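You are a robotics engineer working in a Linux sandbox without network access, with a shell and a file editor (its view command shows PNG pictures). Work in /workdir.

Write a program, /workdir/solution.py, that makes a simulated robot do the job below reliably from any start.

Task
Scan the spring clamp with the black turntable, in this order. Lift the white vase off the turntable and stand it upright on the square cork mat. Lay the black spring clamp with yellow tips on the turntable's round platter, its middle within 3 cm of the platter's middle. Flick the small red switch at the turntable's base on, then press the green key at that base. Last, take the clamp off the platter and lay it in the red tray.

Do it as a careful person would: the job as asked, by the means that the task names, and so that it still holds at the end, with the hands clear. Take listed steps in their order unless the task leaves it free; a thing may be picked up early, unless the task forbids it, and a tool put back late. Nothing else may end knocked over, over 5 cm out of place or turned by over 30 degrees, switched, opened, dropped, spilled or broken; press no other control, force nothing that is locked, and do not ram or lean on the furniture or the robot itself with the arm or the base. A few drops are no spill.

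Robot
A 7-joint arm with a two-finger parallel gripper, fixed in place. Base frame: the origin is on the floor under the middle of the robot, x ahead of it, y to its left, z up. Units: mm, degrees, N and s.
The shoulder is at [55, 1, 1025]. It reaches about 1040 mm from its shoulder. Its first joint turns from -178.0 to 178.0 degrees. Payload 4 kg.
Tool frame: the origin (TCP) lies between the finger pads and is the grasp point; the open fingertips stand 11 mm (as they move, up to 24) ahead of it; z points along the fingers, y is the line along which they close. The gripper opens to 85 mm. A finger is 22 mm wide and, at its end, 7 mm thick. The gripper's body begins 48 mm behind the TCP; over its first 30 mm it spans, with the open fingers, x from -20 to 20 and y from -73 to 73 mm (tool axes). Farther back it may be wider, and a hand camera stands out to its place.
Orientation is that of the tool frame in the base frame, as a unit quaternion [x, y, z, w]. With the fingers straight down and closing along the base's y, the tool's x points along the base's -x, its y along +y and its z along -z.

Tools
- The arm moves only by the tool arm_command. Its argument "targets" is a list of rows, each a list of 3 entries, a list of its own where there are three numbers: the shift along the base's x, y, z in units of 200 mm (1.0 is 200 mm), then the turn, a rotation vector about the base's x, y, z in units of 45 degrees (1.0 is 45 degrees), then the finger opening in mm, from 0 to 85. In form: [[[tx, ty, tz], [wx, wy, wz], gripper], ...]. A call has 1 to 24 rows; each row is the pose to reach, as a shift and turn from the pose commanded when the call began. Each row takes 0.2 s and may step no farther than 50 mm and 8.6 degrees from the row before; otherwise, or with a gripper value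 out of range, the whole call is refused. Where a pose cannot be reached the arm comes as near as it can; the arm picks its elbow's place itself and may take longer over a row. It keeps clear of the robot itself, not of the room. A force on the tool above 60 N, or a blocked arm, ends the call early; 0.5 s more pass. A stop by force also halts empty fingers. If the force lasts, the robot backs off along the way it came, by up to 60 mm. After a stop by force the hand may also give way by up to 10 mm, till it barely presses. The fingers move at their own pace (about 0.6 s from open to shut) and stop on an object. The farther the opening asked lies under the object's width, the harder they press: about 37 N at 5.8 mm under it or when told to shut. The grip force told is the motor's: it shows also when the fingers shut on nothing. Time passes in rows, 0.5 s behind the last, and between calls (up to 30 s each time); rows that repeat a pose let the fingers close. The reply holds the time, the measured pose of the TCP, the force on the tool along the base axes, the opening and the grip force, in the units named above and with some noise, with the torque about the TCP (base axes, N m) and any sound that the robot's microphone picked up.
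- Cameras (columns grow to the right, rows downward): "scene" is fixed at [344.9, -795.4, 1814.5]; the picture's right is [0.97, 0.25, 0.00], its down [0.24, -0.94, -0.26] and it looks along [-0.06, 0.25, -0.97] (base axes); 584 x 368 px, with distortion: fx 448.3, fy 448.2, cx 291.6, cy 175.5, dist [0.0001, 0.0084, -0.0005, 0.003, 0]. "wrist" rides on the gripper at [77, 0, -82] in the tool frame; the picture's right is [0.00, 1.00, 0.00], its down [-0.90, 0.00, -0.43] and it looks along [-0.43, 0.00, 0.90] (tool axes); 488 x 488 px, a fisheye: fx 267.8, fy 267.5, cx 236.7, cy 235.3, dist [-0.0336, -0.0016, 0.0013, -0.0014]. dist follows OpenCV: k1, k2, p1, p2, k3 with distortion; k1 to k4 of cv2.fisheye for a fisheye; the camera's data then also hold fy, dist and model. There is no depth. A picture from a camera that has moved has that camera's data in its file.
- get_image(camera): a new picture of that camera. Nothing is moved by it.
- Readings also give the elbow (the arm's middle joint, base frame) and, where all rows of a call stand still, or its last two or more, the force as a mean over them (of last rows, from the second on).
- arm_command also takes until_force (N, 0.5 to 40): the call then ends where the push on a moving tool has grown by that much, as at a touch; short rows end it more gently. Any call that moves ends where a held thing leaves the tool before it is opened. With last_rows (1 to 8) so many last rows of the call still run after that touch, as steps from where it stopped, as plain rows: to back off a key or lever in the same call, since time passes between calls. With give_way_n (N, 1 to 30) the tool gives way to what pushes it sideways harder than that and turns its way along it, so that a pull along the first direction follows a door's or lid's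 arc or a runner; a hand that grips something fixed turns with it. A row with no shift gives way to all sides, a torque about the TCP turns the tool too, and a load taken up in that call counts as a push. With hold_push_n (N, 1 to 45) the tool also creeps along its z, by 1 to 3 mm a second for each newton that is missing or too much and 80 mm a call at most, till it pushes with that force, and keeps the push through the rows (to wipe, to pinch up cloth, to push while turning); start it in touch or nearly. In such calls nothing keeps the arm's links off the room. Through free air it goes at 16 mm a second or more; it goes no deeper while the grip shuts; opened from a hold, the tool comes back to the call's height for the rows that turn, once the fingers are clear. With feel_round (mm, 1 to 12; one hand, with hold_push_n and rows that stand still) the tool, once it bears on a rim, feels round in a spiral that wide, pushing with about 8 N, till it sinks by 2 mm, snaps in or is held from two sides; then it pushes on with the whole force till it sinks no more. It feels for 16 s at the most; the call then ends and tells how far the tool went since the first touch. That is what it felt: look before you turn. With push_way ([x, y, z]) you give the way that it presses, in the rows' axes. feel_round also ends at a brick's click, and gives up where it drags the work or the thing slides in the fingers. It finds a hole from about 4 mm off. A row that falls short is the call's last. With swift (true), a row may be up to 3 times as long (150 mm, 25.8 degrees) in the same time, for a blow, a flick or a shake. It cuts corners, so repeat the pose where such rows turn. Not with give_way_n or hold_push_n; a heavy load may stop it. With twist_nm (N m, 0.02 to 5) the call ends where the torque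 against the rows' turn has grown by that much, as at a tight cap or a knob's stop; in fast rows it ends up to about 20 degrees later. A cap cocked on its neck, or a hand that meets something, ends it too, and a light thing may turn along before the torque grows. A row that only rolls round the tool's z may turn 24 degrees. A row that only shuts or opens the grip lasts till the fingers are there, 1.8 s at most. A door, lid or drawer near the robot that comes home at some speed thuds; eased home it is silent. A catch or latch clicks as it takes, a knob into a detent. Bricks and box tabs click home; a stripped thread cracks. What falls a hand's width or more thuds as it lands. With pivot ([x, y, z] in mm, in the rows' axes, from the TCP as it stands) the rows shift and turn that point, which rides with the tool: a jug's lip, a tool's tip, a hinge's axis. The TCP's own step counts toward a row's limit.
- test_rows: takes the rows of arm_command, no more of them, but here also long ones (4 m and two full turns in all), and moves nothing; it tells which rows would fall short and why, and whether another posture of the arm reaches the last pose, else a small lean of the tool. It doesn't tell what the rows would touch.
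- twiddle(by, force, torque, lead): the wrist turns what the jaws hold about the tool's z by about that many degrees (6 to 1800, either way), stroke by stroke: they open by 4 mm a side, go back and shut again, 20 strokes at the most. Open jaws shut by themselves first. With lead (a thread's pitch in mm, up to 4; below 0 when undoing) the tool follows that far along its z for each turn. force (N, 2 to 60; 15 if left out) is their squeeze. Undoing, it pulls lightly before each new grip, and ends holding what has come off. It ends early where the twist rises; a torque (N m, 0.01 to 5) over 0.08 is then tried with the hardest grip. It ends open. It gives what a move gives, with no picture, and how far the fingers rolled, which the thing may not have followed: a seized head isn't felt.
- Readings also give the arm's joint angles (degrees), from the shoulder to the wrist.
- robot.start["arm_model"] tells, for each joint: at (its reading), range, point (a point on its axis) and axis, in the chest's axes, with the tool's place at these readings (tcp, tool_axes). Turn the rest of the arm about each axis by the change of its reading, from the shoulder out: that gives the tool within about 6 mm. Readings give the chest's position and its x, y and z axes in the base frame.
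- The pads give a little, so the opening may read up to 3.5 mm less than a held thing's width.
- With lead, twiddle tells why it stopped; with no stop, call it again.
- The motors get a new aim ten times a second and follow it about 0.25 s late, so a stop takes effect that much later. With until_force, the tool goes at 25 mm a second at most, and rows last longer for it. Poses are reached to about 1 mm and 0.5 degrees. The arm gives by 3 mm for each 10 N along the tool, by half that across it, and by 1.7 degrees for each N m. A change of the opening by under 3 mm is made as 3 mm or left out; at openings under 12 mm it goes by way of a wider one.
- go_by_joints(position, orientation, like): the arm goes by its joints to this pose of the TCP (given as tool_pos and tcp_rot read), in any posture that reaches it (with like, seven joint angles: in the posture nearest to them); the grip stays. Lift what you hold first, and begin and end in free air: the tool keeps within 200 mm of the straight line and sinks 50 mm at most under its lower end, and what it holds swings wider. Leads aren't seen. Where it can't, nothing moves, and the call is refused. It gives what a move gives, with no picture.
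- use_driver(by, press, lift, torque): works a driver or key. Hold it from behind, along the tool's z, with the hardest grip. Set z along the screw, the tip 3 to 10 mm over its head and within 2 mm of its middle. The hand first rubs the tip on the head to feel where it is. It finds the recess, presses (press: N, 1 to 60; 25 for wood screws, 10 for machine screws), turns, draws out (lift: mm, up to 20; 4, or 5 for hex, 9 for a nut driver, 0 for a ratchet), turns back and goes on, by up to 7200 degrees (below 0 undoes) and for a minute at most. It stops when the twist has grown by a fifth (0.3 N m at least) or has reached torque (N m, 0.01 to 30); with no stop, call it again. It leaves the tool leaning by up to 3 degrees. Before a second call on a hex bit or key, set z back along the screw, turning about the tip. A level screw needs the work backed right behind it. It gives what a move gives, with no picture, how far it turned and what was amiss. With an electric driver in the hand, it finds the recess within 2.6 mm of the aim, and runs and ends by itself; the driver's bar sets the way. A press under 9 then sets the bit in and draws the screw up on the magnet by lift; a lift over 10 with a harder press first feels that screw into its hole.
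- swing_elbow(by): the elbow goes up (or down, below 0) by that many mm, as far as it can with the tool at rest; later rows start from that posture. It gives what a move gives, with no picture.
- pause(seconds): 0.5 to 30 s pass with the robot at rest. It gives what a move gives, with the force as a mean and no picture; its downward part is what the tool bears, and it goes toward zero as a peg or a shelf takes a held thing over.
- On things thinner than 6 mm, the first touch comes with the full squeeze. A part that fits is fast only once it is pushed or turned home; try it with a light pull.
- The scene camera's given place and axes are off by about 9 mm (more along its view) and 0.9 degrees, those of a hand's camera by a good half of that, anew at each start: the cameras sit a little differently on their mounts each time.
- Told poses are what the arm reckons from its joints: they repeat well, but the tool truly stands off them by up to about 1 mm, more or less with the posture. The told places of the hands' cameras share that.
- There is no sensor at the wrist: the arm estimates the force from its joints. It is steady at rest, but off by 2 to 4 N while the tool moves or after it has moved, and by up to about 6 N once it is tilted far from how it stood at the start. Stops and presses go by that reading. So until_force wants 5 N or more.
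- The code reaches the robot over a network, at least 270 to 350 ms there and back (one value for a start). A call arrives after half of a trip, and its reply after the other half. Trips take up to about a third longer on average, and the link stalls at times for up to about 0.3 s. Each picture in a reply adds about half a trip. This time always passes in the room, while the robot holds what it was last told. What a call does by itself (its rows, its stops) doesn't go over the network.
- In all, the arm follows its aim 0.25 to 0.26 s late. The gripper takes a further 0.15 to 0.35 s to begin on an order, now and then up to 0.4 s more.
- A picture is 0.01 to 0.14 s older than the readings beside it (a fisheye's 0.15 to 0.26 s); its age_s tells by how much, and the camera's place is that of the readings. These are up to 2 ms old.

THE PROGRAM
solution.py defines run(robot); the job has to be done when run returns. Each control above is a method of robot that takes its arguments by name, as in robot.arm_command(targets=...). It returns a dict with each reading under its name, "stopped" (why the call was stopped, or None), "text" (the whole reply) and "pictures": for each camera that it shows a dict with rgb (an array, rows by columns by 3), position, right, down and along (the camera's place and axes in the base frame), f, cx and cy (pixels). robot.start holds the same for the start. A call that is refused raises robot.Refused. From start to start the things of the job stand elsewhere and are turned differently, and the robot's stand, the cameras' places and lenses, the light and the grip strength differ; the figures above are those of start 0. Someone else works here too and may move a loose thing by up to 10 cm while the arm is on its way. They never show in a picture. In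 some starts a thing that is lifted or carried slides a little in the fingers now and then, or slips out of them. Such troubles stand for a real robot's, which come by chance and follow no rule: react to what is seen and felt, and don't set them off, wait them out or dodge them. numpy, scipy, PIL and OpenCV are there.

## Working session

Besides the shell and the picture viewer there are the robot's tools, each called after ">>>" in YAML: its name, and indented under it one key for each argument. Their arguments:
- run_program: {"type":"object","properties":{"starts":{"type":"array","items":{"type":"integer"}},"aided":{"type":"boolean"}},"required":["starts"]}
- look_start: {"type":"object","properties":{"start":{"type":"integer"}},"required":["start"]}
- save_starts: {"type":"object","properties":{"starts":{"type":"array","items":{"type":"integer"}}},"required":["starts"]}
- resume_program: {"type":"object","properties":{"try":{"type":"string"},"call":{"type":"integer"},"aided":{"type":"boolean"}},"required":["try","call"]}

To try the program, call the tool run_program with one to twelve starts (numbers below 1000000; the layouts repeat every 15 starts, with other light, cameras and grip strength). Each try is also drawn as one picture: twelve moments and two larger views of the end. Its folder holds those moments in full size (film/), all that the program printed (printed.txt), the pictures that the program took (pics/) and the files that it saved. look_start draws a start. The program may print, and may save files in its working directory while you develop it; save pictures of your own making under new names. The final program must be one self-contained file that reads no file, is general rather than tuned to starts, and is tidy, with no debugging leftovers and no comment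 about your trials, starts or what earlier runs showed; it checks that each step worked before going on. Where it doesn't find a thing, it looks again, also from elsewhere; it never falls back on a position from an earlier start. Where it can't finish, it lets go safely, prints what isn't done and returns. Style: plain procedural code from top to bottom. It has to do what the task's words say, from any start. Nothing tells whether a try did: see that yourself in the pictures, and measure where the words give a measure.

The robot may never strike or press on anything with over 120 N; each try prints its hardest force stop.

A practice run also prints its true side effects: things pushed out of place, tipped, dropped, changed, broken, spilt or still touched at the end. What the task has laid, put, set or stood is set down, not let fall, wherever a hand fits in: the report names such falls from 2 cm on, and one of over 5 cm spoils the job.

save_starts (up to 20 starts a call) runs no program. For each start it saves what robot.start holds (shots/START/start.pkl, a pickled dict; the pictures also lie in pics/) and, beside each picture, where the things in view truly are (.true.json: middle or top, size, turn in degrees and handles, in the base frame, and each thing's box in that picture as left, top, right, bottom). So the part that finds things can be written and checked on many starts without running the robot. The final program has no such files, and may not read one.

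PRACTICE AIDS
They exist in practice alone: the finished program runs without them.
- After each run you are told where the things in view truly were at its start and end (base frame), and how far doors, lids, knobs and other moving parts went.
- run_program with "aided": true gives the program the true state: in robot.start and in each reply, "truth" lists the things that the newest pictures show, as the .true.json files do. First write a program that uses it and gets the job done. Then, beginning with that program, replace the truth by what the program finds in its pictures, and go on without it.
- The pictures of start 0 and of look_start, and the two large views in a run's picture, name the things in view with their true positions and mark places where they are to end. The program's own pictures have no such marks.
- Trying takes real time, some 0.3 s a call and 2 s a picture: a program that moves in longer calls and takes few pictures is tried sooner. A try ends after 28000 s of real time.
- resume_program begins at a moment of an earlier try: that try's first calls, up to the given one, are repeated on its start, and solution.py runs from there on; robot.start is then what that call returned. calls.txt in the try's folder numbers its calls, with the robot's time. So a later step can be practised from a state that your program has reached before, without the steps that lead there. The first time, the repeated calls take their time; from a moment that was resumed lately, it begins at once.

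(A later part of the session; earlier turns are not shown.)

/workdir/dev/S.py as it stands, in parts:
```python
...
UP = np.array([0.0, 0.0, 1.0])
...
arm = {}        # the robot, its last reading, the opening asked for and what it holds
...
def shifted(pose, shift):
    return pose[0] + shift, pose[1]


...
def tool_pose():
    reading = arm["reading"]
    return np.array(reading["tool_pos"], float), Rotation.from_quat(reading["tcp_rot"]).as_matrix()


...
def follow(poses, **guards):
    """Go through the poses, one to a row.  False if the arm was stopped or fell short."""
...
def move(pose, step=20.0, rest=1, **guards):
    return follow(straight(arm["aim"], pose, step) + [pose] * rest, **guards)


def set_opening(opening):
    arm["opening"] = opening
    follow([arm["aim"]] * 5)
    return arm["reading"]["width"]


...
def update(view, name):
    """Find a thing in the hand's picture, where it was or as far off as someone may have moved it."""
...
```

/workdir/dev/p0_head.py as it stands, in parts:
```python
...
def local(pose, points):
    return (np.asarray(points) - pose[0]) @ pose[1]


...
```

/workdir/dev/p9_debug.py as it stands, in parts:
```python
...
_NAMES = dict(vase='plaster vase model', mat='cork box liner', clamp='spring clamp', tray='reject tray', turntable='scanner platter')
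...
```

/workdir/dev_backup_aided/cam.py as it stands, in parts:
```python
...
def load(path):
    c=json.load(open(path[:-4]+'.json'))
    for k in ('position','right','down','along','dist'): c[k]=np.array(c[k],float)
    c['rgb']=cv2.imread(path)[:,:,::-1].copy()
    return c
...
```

View /tmp/all.png

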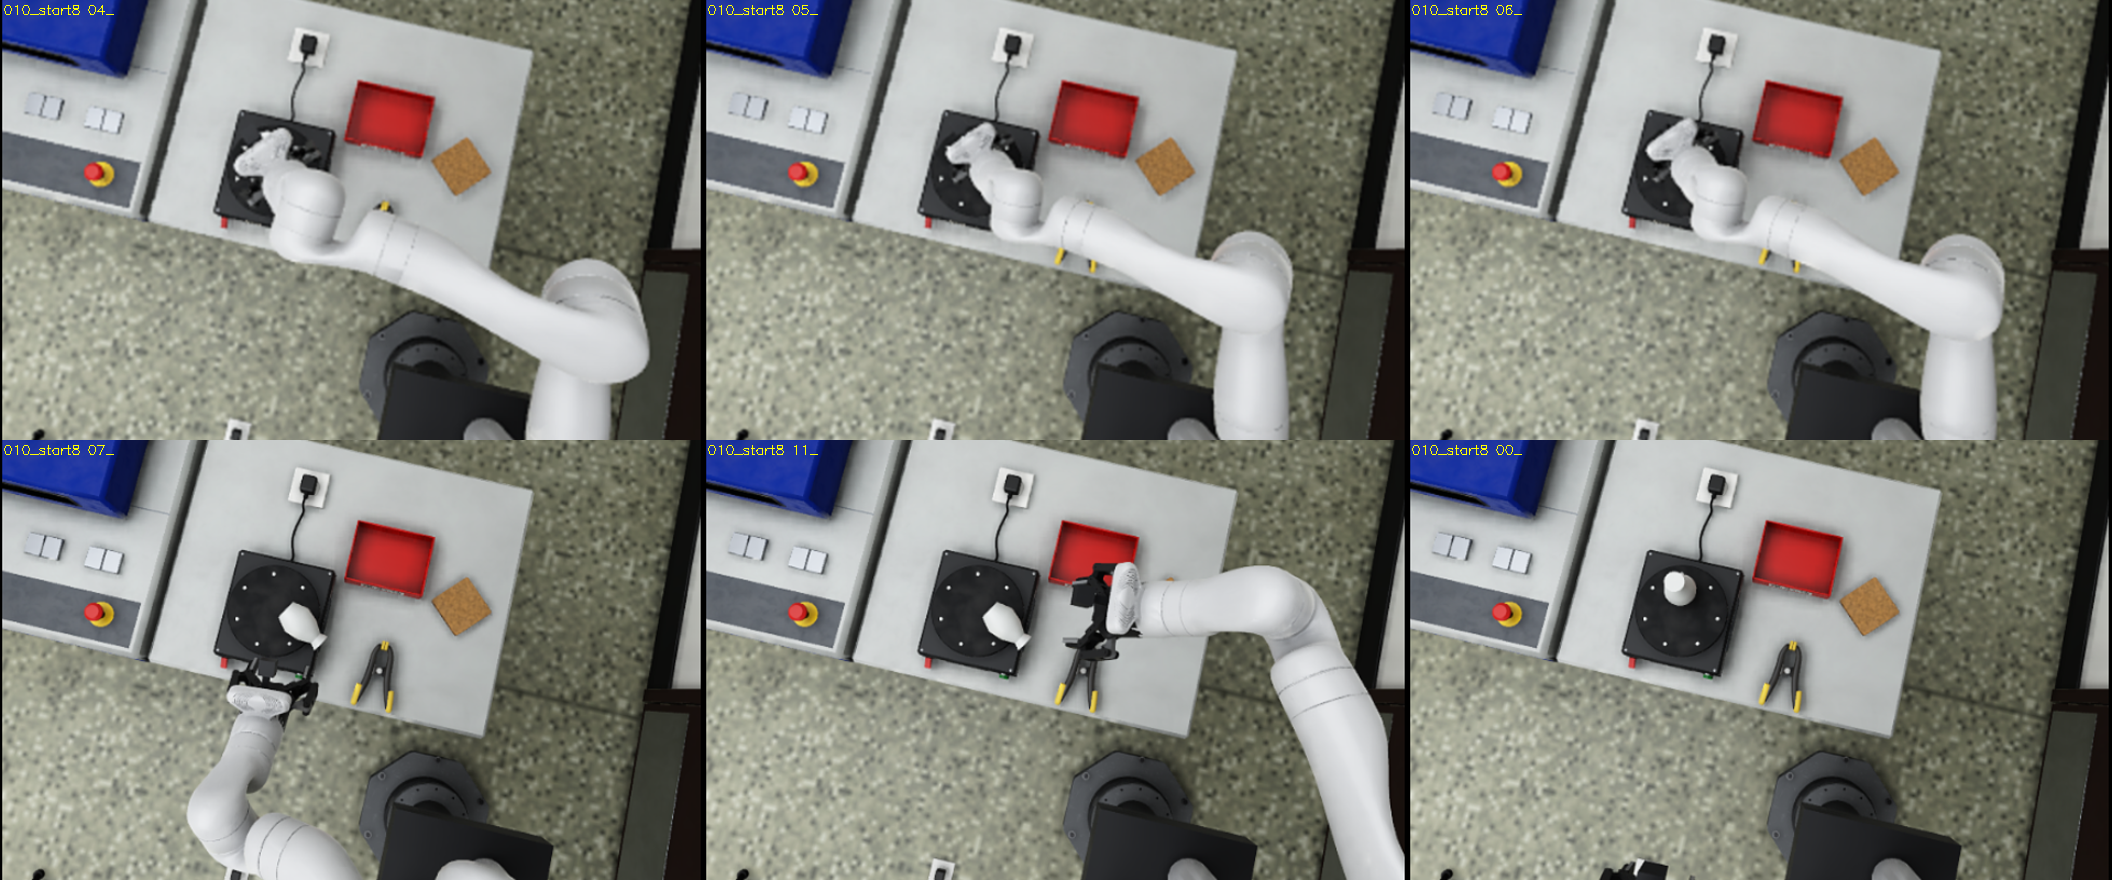

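View /tmp/b.png

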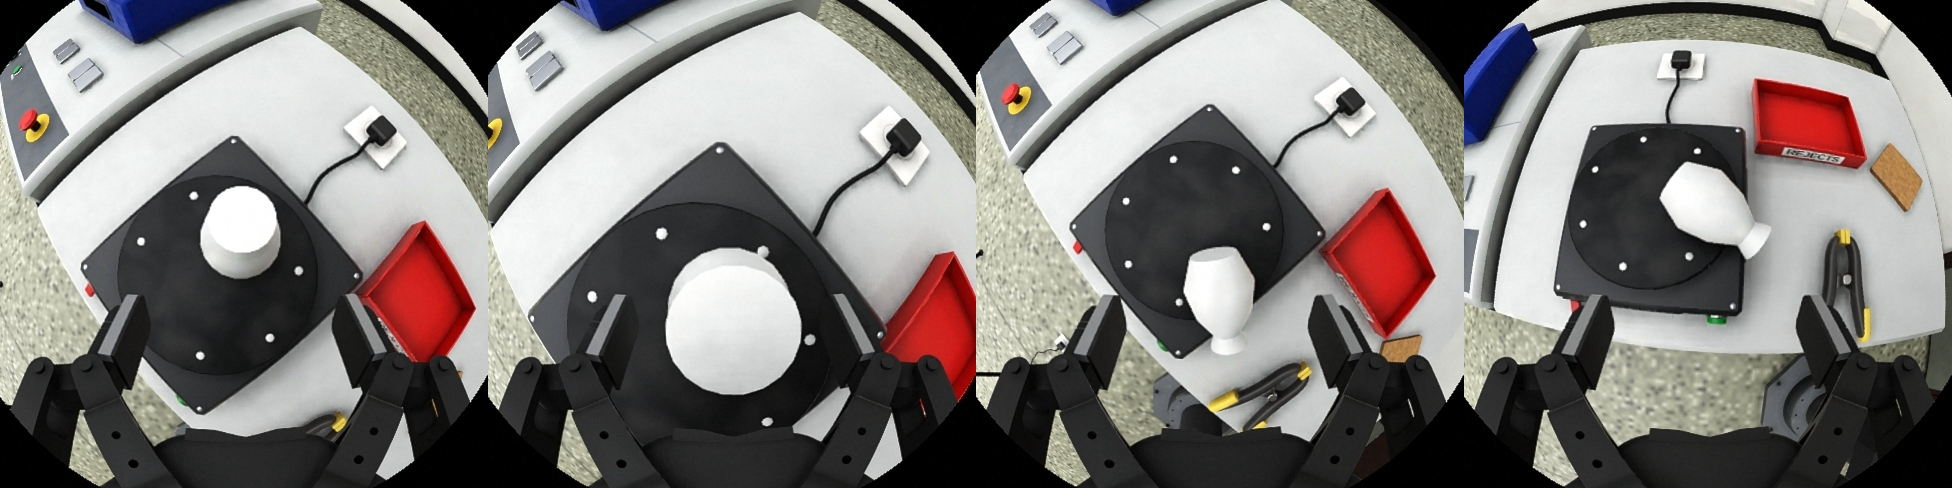

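```bash
cd /workdir && cat dev/S.py > solution.py && cat >> solution.py <<'E'


def run(robot):
    arm.update(robot=robot, reading=robot.start, opening=0, held=None, clicks=0)
    arm["shoulder"] = np.array([55., 1, 1025])
    arm["aim"] = tool_pose()
    print(robot.start["text"][:700])
    def show(tag):
        r = arm["reading"]
        p = robot.get_image(camera="wrist")
        T = {t["name"]: t for t in p["truth"]}
        v = T.get("plaster vase model", {})
        print(tag, p["time"], tool_pose()[0], r["wrist_force"], "w", r["width"], p["width"], r["finger_force"], r.get("heard"), "| vase", v.get("centre"), v.get("tilt"), v.get("foot_top_z"))
    show("start")
    show("again")
    follow([arm["aim"]] * 2)
    show("shut")
    follow([arm["aim"]] * 3)
    show("shut")
    set_opening(85)
    show("open")
E
```

```text
(no output)
```

>>> resume_program:
  try: "010_start8"
  call: 27
  aided: true

```text
start 8: the program crashed; ended at 55 s after 1 calls; force stops 0; side effects: scan model tipped; picture: runs/012_start8/film.png
truly, at the start (base frame, mm): plaster vase model middle [558.0, 577.0, 837.0], turned -32.0 degrees; cork box liner middle [634.0, 165.0, 725.0], turned 46.0 degrees; spring clamp middle [439.0, 339.0, 732.0], turned 0.0 degrees; scanner platter top [520.0, 570.0, 787.0], turned -90.0 degrees; scanner turntable power switch middle [387.0, 658.0, 742.0], turned to -0.0 degrees (shut 0.0, open 50.0); scanner turntable scan key middle [394.0, 485.0, 748.0], slid to -0.0 (shut 0.0, open 4.0); reject tray middle [700.0, 350.0, 737.0], turned -90.0 degrees
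truly, at the end (base frame, mm): plaster vase model middle [497.0, 495.0, 816.0], turned -33.0 degrees; cork box liner middle [634.0, 165.0, 725.0], turned 46.0 degrees; spring clamp middle [439.0, 339.0, 732.0], turned 0.0 degrees; scanner turntable power switch middle [387.0, 658.0, 742.0], turned to -0.0 degrees (shut 0.0, open 50.0); reject tray middle [700.0, 350.0, 737.0], turned -90.0 degrees; scanner turntable platter middle [520.0, 570.0, 782.0], turned to -0.0 degrees (shut 0.0, open 360.0); scanner turntable middle [520.0, 570.0, 747.0], turned -90.0 degrees; scanner turntable cord middle [725.0, 573.0, 730.0]; scanner turntable plug middle [830.0, 570.0, 732.0], turned -90.0 degrees; laser welder emergency stop middle [430.0, 950.0, 774.0], slid to 0.0 (shut 0.0, open 8.0); tacked steel coupon middle [550.0, 975.0, 754.0], turned -90.0 degrees
truly, parts that move: scanner turntable power switch turns from 0 (shut) to 50 (open) degrees: -0 at the start, -0 to -0 on the way, -0 at the end; scanner turntable scan key slides from 0 (shut) to 4 (open) mm: -0 at the start, -0 to -0 on the way, -0 at the end; scanner turntable platter turns from 0 (shut) to 360 (open) degrees: 0 at the start, 0 to 0 on the way, -0 at the end; laser welder emergency stop slides from 0 (shut) to 8 (open) mm: 0 at the start, 0 to 0 on the way, 0 at the end
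time: 54.4
tool_pos: [554.4, 573.1, 881.1]
tcp_rot: [0.867, 0.399, 0.272, -0.126]
wrist_force: [-0.6, -0.5, 2.7]
ft_torque: [-0.16, 0.06, -0.06]
width: 46.4
finger_force: 2.2
joint angles: [23.8, 61.6, -57.1, 72.9, -102.8, -44.0, 133.3]
elbow: [400.0, 141.0, 1229.1]
joints allow a turn about the tool's z of: [350.0, -40.0]
chest position: [-0.2, 0.1, 1024.9]
chest axes: [[1.0, 0.0, 0.0], [0.0, 1.0, 0.0], [0.0, 0.0, 1.0]]
stopped in row 5: the held thing left the tool; the commanded pose is now the measured one
Traceback (most recent call last):
  File "solution.py", line 1281, in run
    show("start")
    ~~~~^^^^^^^^^
  File "solution.py", line 1280, in show
    print(tag, p["time"], tool_pose()[0], r["wrist_force"], "w", r["width"], p["width"], r["finger_force"], r.get("heard"), "| vase", v.get("centre"), v.get("tilt"), v.get("foot_top_z"))
               ~^^^^^^^^
KeyError: 'time'
```

```bash
cd /workdir && cat dev/S.py > solution.py && cat >> solution.py <<'E'


def run(robot):
    arm.update(robot=robot, reading=robot.start, opening=0, held=None, clicks=0)
    arm["shoulder"] = np.array([55., 1, 1025])
    arm["aim"] = tool_pose()
    def show(tag):
        r = arm["reading"]
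        p = robot.get_image(camera="wrist")
        T = {t["name"]: t for t in p["truth"]}
        v = T.get("plaster vase model", {})
        print(tag, r["time"], tool_pose()[0], r["wrist_force"], "w", r["width"], r["finger_force"], r.get("heard"), r["stopped"], "| vase", v.get("centre"), v.get("tilt"), v.get("foot_top_z"))
    show("start")
    for k in range(8):
        move(shifted(arm["aim"], 4 * UP), 8, rest=0)
        show(k)
        if arm["reading"]["stopped"]: break
    show("end")
E
```

```text
(no output)
```

>>> resume_program:
  try: "010_start8"
  call: 26
  aided: true

```text
start 8: the program ran to its end; ended at 63 s after 14 calls; force stops 0; side effects: scan model tipped; picture: runs/013_start8/film.png
truly, at the start (base frame, mm): plaster vase model middle [558.0, 577.0, 837.0], turned -32.0 degrees; cork box liner middle [634.0, 165.0, 725.0], turned 46.0 degrees; spring clamp middle [439.0, 339.0, 732.0], turned 0.0 degrees; scanner platter top [520.0, 570.0, 787.0], turned -90.0 degrees; scanner turntable power switch middle [387.0, 658.0, 742.0], turned to -0.0 degrees (shut 0.0, open 50.0); scanner turntable scan key middle [394.0, 485.0, 748.0], slid to -0.0 (shut 0.0, open 4.0); reject tray middle [700.0, 350.0, 737.0], turned -90.0 degrees
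truly, at the end (base frame, mm): plaster vase model middle [484.0, 499.0, 816.0], turned -40.0 degrees; cork box liner middle [634.0, 165.0, 725.0], turned 46.0 degrees; spring clamp middle [439.0, 339.0, 732.0], turned 0.0 degrees; scanner turntable power switch middle [387.0, 658.0, 742.0], turned to -0.0 degrees (shut 0.0, open 50.0); reject tray middle [700.0, 350.0, 737.0], turned -90.0 degrees; scanner turntable platter middle [520.0, 570.0, 782.0], turned to 0.3 degrees (shut 0.0, open 360.0); scanner turntable middle [520.0, 570.0, 747.0], turned -90.0 degrees; scanner turntable cord middle [725.0, 573.0, 730.0]; scanner turntable plug middle [830.0, 570.0, 732.0], turned -90.0 degrees; laser welder emergency stop middle [430.0, 950.0, 774.0], slid to 0.0 (shut 0.0, open 8.0); tacked steel coupon middle [550.0, 975.0, 754.0], turned -90.0 degrees
truly, parts that move: scanner turntable power switch turns from 0 (shut) to 50 (open) degrees: -0 at the start, -0 to -0 on the way, -0 at the end; scanner turntable scan key slides from 0 (shut) to 4 (open) mm: -0 at the start, -0 to -0 on the way, -0 at the end; scanner turntable platter turns from 0 (shut) to 360 (open) degrees: 0 at the start, -0.1 to 0.6 on the way, 0.3 at the end; laser welder emergency stop slides from 0 (shut) to 8 (open) mm: 0 at the start, 0 to 0 on the way, 0 at the end
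start 52.3 [554.3 572.7 855.6] [-0.1, -0.4, 2.1] w 59.6 38.8 None None | vase [558.0, 577.0, 837.0] 0 [787.0, 887.0]
0 53.9 [554.3 572.8 858.9] [0.0, -0.6, -0.6] w 59.6 38.9 None None | vase [558.0, 577.0, 840.0] 0 [790.0, 890.0]
1 55.5 [554.6 573.  863.9] [0.0, 0.5, -0.2] w 59.6 38.5 None None | vase [558.0, 577.0, 846.0] 0 [796.0, 896.0]
2 57.0 [554.6 573.3 868.2] [0.2, 0.3, 0.7] w 59.6 38.6 None None | vase [558.0, 578.0, 850.0] 0 [800.0, 900.0]
3 58.6 [554.7 573.4 872.1] [-0.2, 0.9, 1.8] w 59.6 38.3 None None | vase [558.0, 577.0, 853.0] 0 [803.0, 903.0]
4 60.1 [555.  573.6 876.1] [0.0, 1.0, 2.0] w 59.6 38.6 None None | vase [559.0, 578.0, 857.0] 0 [807.0, 907.0]
5 62.1 [554.8 574.  880.3] [-0.5, -0.2, 2.7] w 42.4 1.9 None stopped in row 1: the held thing left the tool; the commanded pose is now the measured one | vase [486.0, 498.0, 816.0] 102 [761.0, 872.0]
end 62.1 [554.8 574.  880.3] [-0.5, -0.2, 2.7] w 42.4 1.9 None stopped in row 1: the held thing left the tool; the commanded pose is now the measured one | vase [484.0, 499.0, 816.0] 102 [760.0, 873.0]
```

```bash
cd /workdir && for s in 11 8; do echo == $s; grep -E "travel|POSTURE|plan_grasp|pick|push_key" runs/010_start$s/log.txt | head -32 | cut -c1-130; done; python - <<'E'
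import pickle
d=pickle.load(open('/workdir/shots/11/start.pkl','rb'))
print(d['arm_model']); print(d['joint angles'])
E
for s in 0 1 3 5 6 7 10 12 13 14; do echo -n "$s: "; grep -E "travel" runs/010_start$s/log.txt | python -c "
import sys,re
print(' '.join('%s/%s/%s'%tuple(re.findall(r'\[(.*?)\]',l)[1].split()[i] for i in (2,4,5)) for l in sys.stdin))"; done
```

```text
== 11
  14.7   travel ok [790.   6. 967.] [ 28  54  47  53 -17  61 -42] elbow z 1265
  18.1   travel ok [ 783. -101.  947.] [  0  53  25  45 -23  69  10] elbow z 1275
  21.4   travel ok [ 792. -202.  967.] [-23  55   8  42 -34  69  64] elbow z 1267
  25.7   travel ok [ 687. -145.  905.] [-66  63 -69 108 -60 -20 118] elbow z 1224
  29.8   travel ok [ 701. -383.  874.] [ -53   63  -57   62 -116  -55  147] elbow z 1219
  32.8   travel ok [ 510. -216.  869.] [ -64   42  -59  112 -112  -40  121] elbow z 1343
  35.6   travel ok [ 486. -406.  860.] [ -75   47  -51  101 -109  -37  123] elbow z 1317
  40.1   travel ok [808. -49. 967.] [ -24   59  -63   53 -119  -67  153] elbow z 1244
  40.1   plan_grasp vase [882. -67. 855.] open 85.0 tilt 40 twist 0 room 223
  44.3   travel ok [824. -62. 925.] [-31  59 -59  74 -99 -43 130] elbow z 1247
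  57.0  pick vase ok w 57.2 f 26.3
  64.1  travel ok [ 543. -449.  821.] [-47  56 -34  87 -93 -58  62] elbow z 1262
  66.5  travel ok [ 543. -448.  827.] [-46  56 -33  87 -94 -59  62] elbow z 1266
  78.5   travel ok [ 490. -405.  909.] [ -78   45  -60   97 -115  -45  129] elbow z 1325
  81.5   travel ok [ 517. -230.  868.] [ -66   44  -61  110 -112  -43  122] elbow z 1331
  81.5   plan_grasp clamp [ 577. -262.  744.] open 78 tilt 25 twist -19 room 83
  85.9   travel ok [ 551. -234.  825.] [ -43   41  -34  109 -104  -34   88] elbow z 1343
  97.8  pick clamp ok w 59.5 f 27.1
 102.5  travel ok [ 845. -106.  836.] [ -23   70  -52   49 -119  -56  150] elbow z 1176
 113.4   travel ok [765. -94. 928.] [ -32   55  -57   68 -120  -56  146] elbow z 1268
 119.0  travel ok [710.  59. 820.] [  41   57   27   89 -125  -33   60] elbow z 1251
 123.2  travel ok [777.  85. 797.] [  30   66    8   70 -114  -50  148] elbow z 1198
 147.1  travel ok [710.  57. 820.] [  40   57   26   88 -126  -34   60] elbow z 1250
 152.3   travel ok [643. -26. 780.] [  50   64   48  109 -108   -6   32] elbow z 1203
 173.6  push_key True
 180.1   travel ok [762. -92. 929.] [ -31   53  -53   69 -125  -54  147] elbow z 1280
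 180.1   plan_grasp clamp [ 842. -102.  811.] open 78 tilt 35 twist -2 room 174
 188.9   travel ok [791. -94. 885.] [ -29   54  -44   78 -112  -36  130] elbow z 1276
 200.7  pick clamp ok w 59.5 f 27.6
 203.5   POSTURE swing_elbow [-45.  84. -87.  55. -91. -58. 175.]
 208.4   POSTURE swing_elbow [-45.  82. -93.  54. -90. -64. 176.]
 213.0  travel FAILED [ 822. -246.  912.] [-45  80 -95  54 -90 -66 176] elbow z 1105
== 8
  12.1   travel ok [415. 614. 967.] [ 89  51  44  60 -12  57 -45] elbow z 1287
  15.3   travel ok [490. 536. 951.] [ 60  50  23  49 -19  73  10] elbow z 1293
  18.8   travel ok [574. 478. 968.] [ 33  45   1  60 -30  60  68] elbow z 1320
  22.9   travel ok [470. 413. 904.] [-15  64 -74 119 -50 -25 110] elbow z 1215
  26.6   travel ok [630. 326. 874.] [   0   56  -59   85 -111  -49  133] elbow z 1267
  29.5   travel ok [386. 285. 869.] [  -3   37  -64  124 -107  -38  111] elbow z 1364
  32.7   travel ok [571. 147. 865.] [ -21   45  -58  106 -114  -42  125] elbow z 1327
  37.2   travel ok [503. 528. 968.] [  22   54  -66   70 -117  -62  144] elbow z 1278
  37.2   plan_grasp vase [555. 573. 856.] open 85.0 tilt 35 twist 0 room 136
  42.1   travel ok [520. 535. 930.] [  19   54  -60   82 -105  -45  130] elbow z 1279
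  61.6  pick vase FAILED w 85.2 f 0.1
  63.1   travel ok [508. 519. 967.] [  21   53  -66   71 -118  -62  144] elbow z 1281
  66.3   travel ok [398. 501. 944.] [  57   40  -28   89 -112  -64   68] elbow z 1349
  70.7   travel ok [447. 458. 997.] [  15   38  -60   88 -130  -52  143] elbow z 1360
  74.0    POSTURE swing_elbow [  -3.   85. -120.   88.  -94.  -86.  175.]
  78.2    POSTURE go_by_joints [ 20.  30.  -3.  81. -43.  62.  90.]
  89.3   travel ok [513. 391. 970.] [ 19  35  -5  88 -46  53  98] elbow z 1372
  93.5   travel ok [ 444.  456. 1027.] [ 80  28  48  87 -32  51  24] elbow z 1394
  97.4   travel ok [375. 502. 998.] [113  45  66  88  -9  46 -55] elbow z 1317
 101.5   travel ok [ 440.  453. 1055.] [ 72  23  34  84 -19  52  15] elbow z 1410
 104.8   travel ok [ 516.  366. 1025.] [  9  31 -16  84 -36  58  89] elbow z 1385
 107.1  travel ok [ 516.  366. 1040.] [  9  30 -16  82 -35  60  87] elbow z 1388
{'at': [27.48, 26.51, -11.78, 74.37, 5.24, 79.6, 141.05], 'range': [[-175.0, 175.0], [-126.0, 126.0], [-175.0, 175.0], [2.0, 145.0], [-175.0, 175.0], [-117.0, 117.0], [-175.0, 175.0]], 'point': [[60.0, 0.0, -128.4], [62.5, -4.8, 0.0], [148.7, 32.9, 188.3], [228.1, 81.2, 377.1], [383.5, 215.3, 340.3], [464.4, 281.0, 321.2], [464.3, 281.4, 153.8]], 'axis': [[0.0, 0.0, 1.0], [-0.4614, 0.8872, 0.0], [-0.396, -0.2059, -0.8949], [-0.6138, 0.7842, 0.0911], [-0.7644, -0.6192, 0.1796], [-0.6292, 0.7772, 0.0014], [0.0002, -0.0016, 1.0]], 'slides': [False, False, False, False, False, False, False], 'tcp': [464.2, 281.6, 11.7], 'tool_axes': [[-1.0, -0.0007, 0.0002], [-0.0007, 1.0, 0.0016], [-0.0002, 0.0016, -1.0]]}
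[27.5, 26.5, -11.8, 74.4, 5.2, 79.6, 141.0]
0: -14/34/58 -28/27/62 -44/24/56 -44/29/-7 -12/14/45 -11/19/21 -12/16/23 -18/18/57 -19/31/25 36/28/20 -23/28/22 -19/31/25 -4/30/30 -23/27/52 -24/25/48 52/7/18 34/40/33 52/6/20 53/5/-3 -23/24/48 -15/29/26 16/22/48 -16/18/48 -17/22/21 -24/11/43
1: -16/42/64 -34/30/76 -56/26/58 -47/25/-14 -3/5/20 -6/10/14 -6/5/24 -10/9/38 47/8/14 60/-8/29 -64/39/16 58/-4/28 5/-3/23 1/0/15 40/-8/22 1/-1/32 0/0/36 41/19/46 22/40/61 40/20/47 36/40/31 -41/43/43 -40/37/77 -23/32/61 -32/49/27 -48/37/29 -66/15/50
3: -9/28/60 -24/23/66 -37/18/61 -45/22/-4 -7/9/40 -6/11/15 -6/10/17 -13/13/50 -29/13/10 -62/26/24 -11/15/17 -9/18/16 21/14/16 -11/15/42 -12/13/49 44/16/37 26/37/54 43/16/38 25/38/53 43/17/38 25/38/54 43/17/38 24/38/53 42/18/38 41/18/58
5: 34/-15/59 20/-19/64 8/-27/62 -53/-46/-6 30/-33/52 24/-35/27 27/-39/30 28/-26/55 25/-44/24 -4/-59/23 44/-48/41 36/-50/32 54/-50/32 42/-48/49 42/-43/56 78/-39/44 65/-12/51 78/-39/44 25/-26/50 22/-28/40 24/-26/45 24/-25/52 67/-22/40 60/-24/19 16/-17/50 20/-34/19 -8/-34/54 23/-25/52 23/-27/35 29/-22/55
6: 20/13/73 -4/4/70 -29/-5/72 -61/-18/-15 19/-25/34 14/-21/19 18/-29/24 19/-17/45 13/-22/23 43/-32/21 -16/-22/20 38/-25/22 -14/-21/19 36/-26/23 20/-23/30 11/-17/19 29/-22/31 15/-16/53 15/-16/52 15/-16/52 15/-16/52 14/-15/52 14/-15/52 12/-14/34 63/-22/15 52/18/23 63/-21/16 53/-21/-7 1/-1/33 2/-2/34 -22/-2/56 4/-6/31 7/-8/29 10/-6/49
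7: 7/26/68 -19/14/62 -48/9/64 -65/2/10 6/-10/24 6/-5/22 56/-4/30 6/-5/39 -47/-3/14 -60/12/18 -58/11/19 -29/7/29 -25/25/22 28/28/4 -25/34/27 -27/29/32 35/40/36 15/57/53 34/41/36 35/68/23 -50/52/40 -44/38/76 -38/36/68 -33/50/28 -57/19/30 -35/-6/55
10: -19/46/72 -42/33/66 -69/31/67 -78/61/17 -35/48/30 -44/43/29 -32/48/18 -50/46/46 -67/55/21 25/47/38 30/50/44 -84/54/45 15/56/43 18/58/50 15/57/44 -43/33/28 -42/42/30 -34/40/37 -43/42/60 -42/43/58 -40/42/57 -39/40/56 -38/40/56 -37/39/56 -39/40/33 53/36/12 32/63/32 53/36/12 63/35/-15 -38/39/34 -29/24/71 -39/32/79 -13/21/23 -20/16/24 -24/4/48
12: 15/17/74 -9/7/69 -36/1/72 -59/-12/-14 14/-19/32 12/-17/22 12/-19/17 11/-10/46 -38/-10/21 -53/-2/19 2/-3/15 0/-2/22 29/-7/9 -4/3/23 -3/3/24 -2/2/33 61/-10/27 44/25/36 61/-9/28 57/-10/6 -8/8/33 -9/8/34 -34/8/67 -2/3/29 -1/2/14 -1/0/41
13: -6/33/63 -27/23/74 -48/17/57 -49/18/-13 -1/1/34 -1/3/18 0/-3/14 -4/4/47 -3/6/24 50/-8/17 -55/24/20 46/-10/14 -53/18/21 49/-12/14 12/-11/15 5/-9/16 21/-10/27 6/-7/56 6/-6/36 64/-21/23 50/16/30 64/-20/22 55/-21/0 4/-5/36 4/-5/47 2/-9/46 7/-11/32 10/-11/14 17/-1/41
14: 31/3/74 7/-6/75 -15/-16/59 -63/-29/-16 26/-32/39 24/-32/25 29/-29/25 24/-23/49 55/-21/16 71/-34/28 34/-21/24 23/-30/24 31/-30/35 22/-24/59 21/-23/37 67/-29/23 54/9/29 67/-29/23 55/-30/-1 11/-11/36 7/-14/26 -18/-13/69 11/-15/36 17/-11/23 21/-1/48
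```

```bash
cd /workdir && cat > /tmp/a.py <<'E'
import sys; sys.path.insert(0,'/workdir/dev')
from replay import *
for r in sorted(glob.glob('runs/009*')+glob.glob('runs/010*')+glob.glob('old/*')):
    try: D=pickle.load(open(r+'/dump.pkl','rb'))
    except Exception as e: continue
    last=None; out=[]
    for i,d in enumerate(D):
        if not d['held']:
            last=d; first=True; continue
        n=d['held'][0]
        def rel(d):
            t=[t for t in d['truth'] if t['name']==S._NAMES[n]]
            if not t: return None,None
            return S.local(d['tool'],np.array(t[0]['centre'])),t[0]
        a,ta=rel(last); b,tb=rel(d)
        if a is None or b is None: continue
        if first or n=='vase' and np.linalg.norm(b-a)>4: out.append('%d %s d%s tilt %s w %.1f'%(i,n[0],np.round(b-a).astype(int),tb['tilt'],d['width']))
        first=False
    print(r,' | '.join(out))
E
python /tmp/a.py
```

```text
old/006_start3 7 v d[0 0 1] tilt 20 w 58.4 | 14 c d[-1 -1 -1] tilt 2 w 59.1 | 26 c d[-5 -1  1] tilt 1 w 58.4
old/007_start0 8 v d[0 0 1] tilt 0 w 58.5 | 14 c d[ 0  0 -1] tilt 2 w 59.2 | 27 c d[ 0 -2 -1] tilt 9 w 58.8
old/007_start1 8 v d[1 0 0] tilt 0 w 58.9 | 14 c d[ 1 -1  0] tilt 2 w 59.2 | 27 c d[-1 -3 -1] tilt 2 w 59.2
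old/007_start12 8 v d[-2 -1 11] tilt 5 w 52.8 | 14 c d[ 0 -1  0] tilt 1 w 56.6 | 27 c d[-3 -1  2] tilt 6 w 59.3
old/007_start2 8 v d[-1  0  0] tilt 0 w 58.8 | 14 c d[0 0 0] tilt 2 w 59.5 | 27 c d[0 0 0] tilt 1 w 59.5
old/007_start5 8 v d[0 1 1] tilt 0 w 58.8 | 18 c d[-2 -1  1] tilt 2 w 58.8 | 31 c d[ 0 -1  1] tilt 8 w 59.1
runs/009_start4 15 v d[-1  0  2] tilt 0 w 58.1 | 21 c d[ 0 -1 -1] tilt 3 w 59.5 | 35 c d[-1 -3 -1] tilt 2 w 59.3
runs/009_start9 13 v d[1 0 0] tilt 1 w 58.5 | 20 c d[1 1 0] tilt 1 w 58.8 | 38 c d[1 0 0] tilt 2 w 59.2
runs/010_start0 13 v d[-1 -2  0] tilt 0 w 58.5 | 19 c d[-1 -1 -1] tilt 2 w 59.5 | 28 c d[ 0 -1 -1] tilt 12 w 59.2
runs/010_start1 13 v d[0 0 1] tilt 0 w 59.2 | 21 c d[1 1 0] tilt 2 w 59.6 | 30 c d[-1  0  0] tilt 1 w 59.2
runs/010_start10 13 v d[ 0 -1  0] tilt 1 w 58.8 | 24 c d[0 1 0] tilt 1 w 58.8 | 38 c d[0 1 0] tilt 1 w 59.2
runs/010_start11 13 v d[ 0 -3  5] tilt 1 w 57.2 | 14 v d[-1 -3  5] tilt 0 w 57.2 | 20 c d[-5 -1 -1] tilt 5 w 58.8
runs/010_start12 13 v d[ 0 -3  1] tilt 0 w 58.9 | 19 c d[-3 -3  0] tilt 5 w 55.9 | 29 c d[ 1 -2 -1] tilt 1 w 59.7
runs/010_start13 13 v d[-1  0  1] tilt 0 w 59.1 | 23 c d[ 1 -1  1] tilt 2 w 59.6 | 32 c d[ 1 -1 -1] tilt 3 w 59.6
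runs/010_start14 13 v d[-1  1  0] tilt 0 w 58.8 | 19 c d[0 1 0] tilt 1 w 59.3 | 28 c d[ 1 -1  0] tilt 5 w 59.3
runs/010_start3 13 v d[ 0 -2  3] tilt 0 w 58.7 | 19 c d[ 1  0 -1] tilt 2 w 58.7
runs/010_start5 13 v d[-1  0  1] tilt 0 w 58.8 | 19 c d[-2  0  2] tilt 2 w 58.8 | 27 c d[0 0 0] tilt 1 w 59.1 | 35 c d[-3  1  2] tilt 9 w 58.4
runs/010_start6 13 v d[-1 -1  0] tilt 0 w 59.3 | 23 c d[1 1 0] tilt 2 w 59.3 | 37 c d[0 0 1] tilt 3 w 59.7
runs/010_start7 13 v d[1 2 1] tilt 0 w 58.7 | 20 c d[0 1 2] tilt 1 w 59.3 | 29 c d[0 1 1] tilt 2 w 59.3
runs/010_start8 
```

```bash
cd /workdir && grep -n "" runs/010_start10/log.txt | sed -n '38,105p' | cut -c1-150; grep -n "" runs/010_start6/log.txt | sed -n '72,95p' | cut -c1-150
```

```text
38:  43.0   pic 11 wrist
39:  43.0   update vase ok q[1. 1.] [ 742.9 -132.3  787.1] yaw 12 tilt 0 ERR [-1.1 -0.3  0.1] 0.0 tt 0
40:  46.4   pic 12 wrist
41:  46.4   update vase ok q[1.   0.96] [ 743.3 -132.1  787.1] yaw 4 tilt 0 ERR [-0.7 -0.1  0.1] 0.0 tt 0
42:  51.3  pick vase ok w 58.8 f 44.0
43:  58.0  travel ok [ 372. -379.  823.] [  -8   47   25  108   47   38 -131] elbow z 1311
44:  58.0  pic 13 wrist
45:  58.0  update_grip [ 372.3 -380.3  745.2] yaw -130 tilt 12 ERR [ 4.3  7.7 -7.8] 0.0 tt 1 q[0.68 0.74] w 58.8
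46:  58.0  update mat ok q[0.34 0.96] [ 368.  -387.4  720.1] yaw 71 tilt 0 ERR [0.  0.6 0.1] 0.3 tt 0
47:  60.4  travel ok [ 376. -372.  830.] [   1   54   30  107   50   44 -139] elbow z 1270
48:  60.4  pic 14 wrist
49:  60.4  update_grip [ 365.6 -392.9  763.3] yaw -130 tilt 11 ERR [-4.4 -7.9  8.3] 0.0 tt 11 q[0.63 1.  ] w 58.8
50:  60.4  update mat NOTFOUND q[0.03 1.  ] [ 368.  -387.4  720.1] yaw 71 tilt 0 ERR [0.  0.6 0.1] 0.3 tt 0
51:  66.5   travel ok [ 140. -358.  816.] [-163   94  -84  120   54   45   56] elbow z 998
52:  66.5   pic 15 wrist
53:  66.5   update mat ok q[1.   0.93] [ 369.  -389.3  720.1] yaw 71 tilt 0 ERR [ 1.  -1.3  0.1] 0.4 tt 0
54:  66.5  locate mat [ 369.  -389.3  720.1] yaw 71 tilt 0 ERR [ 1.  -1.3  0.1] 0.4 tt 0
55:  72.3  travel ok [ 374. -381.  822.] [ -14   46   15  108   56   43 -138] elbow z 1317
56:  72.3  pic 16 wrist
57:  72.3  update_grip [ 373.1 -383.4  744.8] yaw -130 tilt 10 ERR [ 3.1  6.6 -8.2] 0.0 tt 0 q[0.66 0.74] w 58.8
58:  72.3  update mat ok q[0.27 0.95] [ 368.1 -387.2  720.1] yaw 71 tilt 0 ERR [0.1 0.8 0.1] 0.1 tt 0
59:  74.8  travel ok [ 375. -373.  831.] [  -7   51   18  107   58   50 -146] elbow z 1290
60:  74.8  pic 17 wrist
61:  74.8  update_grip [ 365.3 -392.1  762.7] yaw -131 tilt 9 ERR [-3.7 -7.1  6.7] 0.0 tt 10 q[0.64 0.98] w 58.8
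62:  74.8  update mat NOTFOUND q[0.04 1.  ] [ 368.1 -387.2  720.1] yaw 71 tilt 0 ERR [0.1 0.8 0.1] 0.1 tt 0
63:  76.8  travel ok [ 373. -379.  825.] [ -14   46   15  108   57   44 -138] elbow z 1317
64:  76.8  pic 18 wrist
65:  76.8  update_grip [ 368.2 -388.   754.9] yaw -130 tilt 0 ERR [-0.8 -0.  -0.1] 0.0 tt 1 q[0.64 0.89] w 58.8
66:  76.8  update mat ok q[0.27 0.98] [ 367.7 -387.4  720.1] yaw 71 tilt 0 ERR [-0.3  0.6  0.1] 0.1 tt 0
67:  76.8   stop: stopped in row 16: the force on the tool changed by as much as was asked; the commanded po [-0.9, -0.3, 2.3] [371.9, -378.2, 799.6] 
68:  81.6  lower_until_touch vase height -1.1 lean 0 force [-0.9 -0.3  2.3]
69:  89.6   travel ok [ 327. -336.  917.] [-86  20 -43 121  33  28 -32] elbow z 1422
70:  89.6   pic 19 wrist
71:  89.6   update vase ok q[1. 1.] [ 366.9 -387.3  730.1] yaw -122 tilt 0 ERR [-1.1  0.7  0.1] 0.0 tt 0
72:  89.6   update tray ok q[0.85 0.99] [ 539.7 -503.3  720.1] yaw 44 tilt 0 ERR [-1.3 -0.3  0.1] 0.4 tt 0
73:  89.6   update mat ok q[1.   0.96] [ 367.6 -387.9  720.1] yaw 71 tilt 0 ERR [-0.4  0.1  0.1] 0.2 tt 0
74:  89.6   update clamp ok q[0.83 0.9 ] [ 469.2 -258.6  720.1] yaw -45 tilt 0 ERR [-0.3  0.8  0.1] 0.4 tt 2
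75:  89.6  locate vase [ 366.9 -387.3  730.1] yaw -122 tilt 0 ERR [-1.1  0.7  0.1] 0.0 tt 0
76:  92.1   travel ok [ 425. -231.  874.] [-64  28 -42 119  42  30 -40] elbow z 1400
77:  92.1   pic 20 wrist
78:  92.1   update clamp ok q[1.   0.93] [ 468.4 -259.8  720.1] yaw -45 tilt 0 ERR [-1.2 -0.4  0.1] 0.2 tt 2
79:  92.1   update vase ok q[1.   0.83] [ 365.8 -388.3  730.1] yaw -124 tilt 0 ERR [-2.2 -0.3  0.1] 0.0 tt 0
80:  92.1  locate clamp [ 468.4 -259.8  720.1] yaw -45 tilt 0 ERR [-1.2 -0.4  0.1] 0.2 tt 2
81:  92.1   plan_grasp clamp [ 474. -265.  744.] open 78 tilt 10 twist -13 room 51
82:  96.4   travel ok [ 462. -254.  832.] [-53  37 -34 108  40  37 -50] elbow z 1362
83:  96.4   pic 21 wrist
84:  96.4   update clamp ok q[1.   0.88] [ 468.5 -259.3  720.1] yaw -45 tilt 0 ERR [-1.1  0.1  0.1] 0.2 tt 2
85:  99.8   pic 22 wrist
86:  99.8   update clamp ok q[1.   0.82] [ 468.3 -259.4  720.1] yaw -45 tilt 0 ERR [-1.3  0.   0.1] 0.2 tt 2
87: 103.3   pic 23 wrist
88: 103.3   update clamp ok q[0.59 0.89] [ 468.1 -258.8  720.1] yaw -45 tilt 0 ERR [-1.5  0.6  0.1] 0.2 tt 2
89: 108.2  pick clamp ok w 58.8 f 42.7
90: 112.7  travel ok [ 707. -107.  836.] [-28  58 -43  66  42  60 -26] elbow z 1250
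91: 112.7  pic 24 wrist
92: 112.7  update_grip [ 699.7 -106.2  831.9] yaw -10 tilt 0 ERR [-2.3  0.4 19.9] 2.3 tt 1 q[0.4  0.68] w 58.8
93: 112.7  update turntable ok q[0.63 0.81] [ 699.1 -106.1  720.1] yaw -45 tilt 0 ERR [-0.9 -0.1  0.1] 0.1 tt 0
94: 115.0  travel ok [ 707. -107.  814.] [-28  60 -42  67  43  58 -26] elbow z 1241
95: 115.0  pic 25 wrist
96: 115.0  update_grip [ 699.6 -106.1  810.8] yaw -10 tilt 0 ERR [-2.7  0.5 19.8] 2.8 tt 1 q[0.4  0.68] w 58.8
97: 115.0  update turntable ok q[0.62 0.76] [ 699.  -105.9  720.1] yaw -45 tilt 0 ERR [-1.   0.1  0.1] 0.1 tt 0
98: 115.0   stop: stopped in row 3: the force on the tool changed by as much as was asked; the commanded pos [-1.6, 1.7, 0.6] [706.8, -107.3, 811.2] 5
99: 117.0   stop: stopped in row 4: the force on the tool changed by as much as was asked; the commanded pos [-0.7, 2.0, 1.1] [706.3, -107.3, 811.3] 5
100: 118.7   stop: stopped in row 4: the force on the tool changed by as much as was asked; the commanded pos [-0.5, 2.0, 1.5] [706.8, -107.3, 811.3] 
101: 120.2   stop: stopped in row 4: the force on the tool changed by as much as was asked; the commanded pos [-0.2, 2.0, 1.7] [706.8, -107.2, 811.3] 
102: 121.8  lower_until_touch clamp height 20.5 lean 0 force [-0.2  2.   1.7]
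103: 125.0  travel ok [ 706. -106.  814.] [-27  59 -40  68  42  57 -26] elbow z 1244
104: 125.0  pic 26 wrist
105: 125.0  update_grip [ 698.7 -105.3  810.3] yaw -10 tilt 0 ERR [-2.6  0.3 20.3] 2.7 tt 1 q[0.4  0.68] w 58.8
72:  85.9   update clamp ok q[1.   0.87] [ 577.8 -193.8  718.7] yaw -45 tilt 0 ERR [-1.8  0.6 -1.3] 0.1 tt 2
73:  85.9  locate clamp [ 577.8 -193.8  718.7] yaw -45 tilt 0 ERR [-1.8  0.6 -1.3] 0.1 tt 2
74:  85.9   plan_grasp clamp [ 582. -198.  743.] open 78 tilt 15 twist -24 room 19
75:  90.7   travel ok [ 565. -182.  829.] [  3  39  29 101 -22  31 -10] elbow z 1348
76:  90.7   pic 20 wrist
77:  90.7   update clamp ok q[1.   0.92] [ 578.  -193.9  718.7] yaw -45 tilt 0 ERR [-1.6  0.6 -1.3] 0.1 tt 2
78:  94.1   pic 21 wrist
79:  94.1   update clamp ok q[1.   0.85] [ 577.8 -194.2  718.7] yaw -45 tilt 0 ERR [-1.8  0.2 -1.3] 0.1 tt 2
80:  97.7   pic 22 wrist
81:  97.7   update clamp ok q[0.54 0.73] [ 577.7 -194.3  718.7] yaw -45 tilt 0 ERR [-1.9  0.1 -1.3] 0.0 tt 2
82: 102.9  pick clamp ok w 59.3 f 35.0
83: 106.7  travel ok [ 775. -106.  834.] [ -2  57  15  57 -16  53   7] elbow z 1253
84: 106.7  pic 23 wrist
85: 106.7  update_grip [ 768.3 -104.9  821.3] yaw -10 tilt 0 ERR [-3.3  0.6 10.3] 1.0 tt 2 q[0.35 0.97] w 59.3
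86: 106.7  update turntable ok q[0.61 0.83] [ 769.4 -105.8  718.7] yaw -45 tilt 0 ERR [-1.6  0.2 -1.3] 0.1 tt 0
87: 108.9  travel ok [ 776. -107.  822.] [ -2  58  15  56 -16  52   7] elbow z 1245
88: 108.9  pic 24 wrist
89: 108.9  update_grip [ 769.9 -106.   809.9] yaw -10 tilt 0 ERR [-2.7  0.5 10.9] 1.1 tt 1 q[0.36 0.96] w 59.3
90: 108.9  update turntable ok q[0.6  0.84] [ 769.  -105.9  718.7] yaw -45 tilt 0 ERR [-2.   0.1 -1.3] 0.1 tt 0
91: 108.9   stop: stopped in row 10: the force on the tool changed by as much as was asked; the commanded po [-0.7, 1.9, 0.8] [775.9, -107.3, 810.3] 5
92: 112.6  lower_until_touch clamp height 12.3 lean 0 force [-0.7  1.9  0.8]
93: 116.0  travel ok [ 775. -108.  822.] [ -2  58  15  57 -16  52   8] elbow z 1247
94: 116.0  pic 25 wrist
95: 116.0  update_grip [ 768.4 -106.1  809.4] yaw -10 tilt 0 ERR [-3.2  0.4 10.4] 0.6 tt 1 q[0.35 0.97] w 59.3
```

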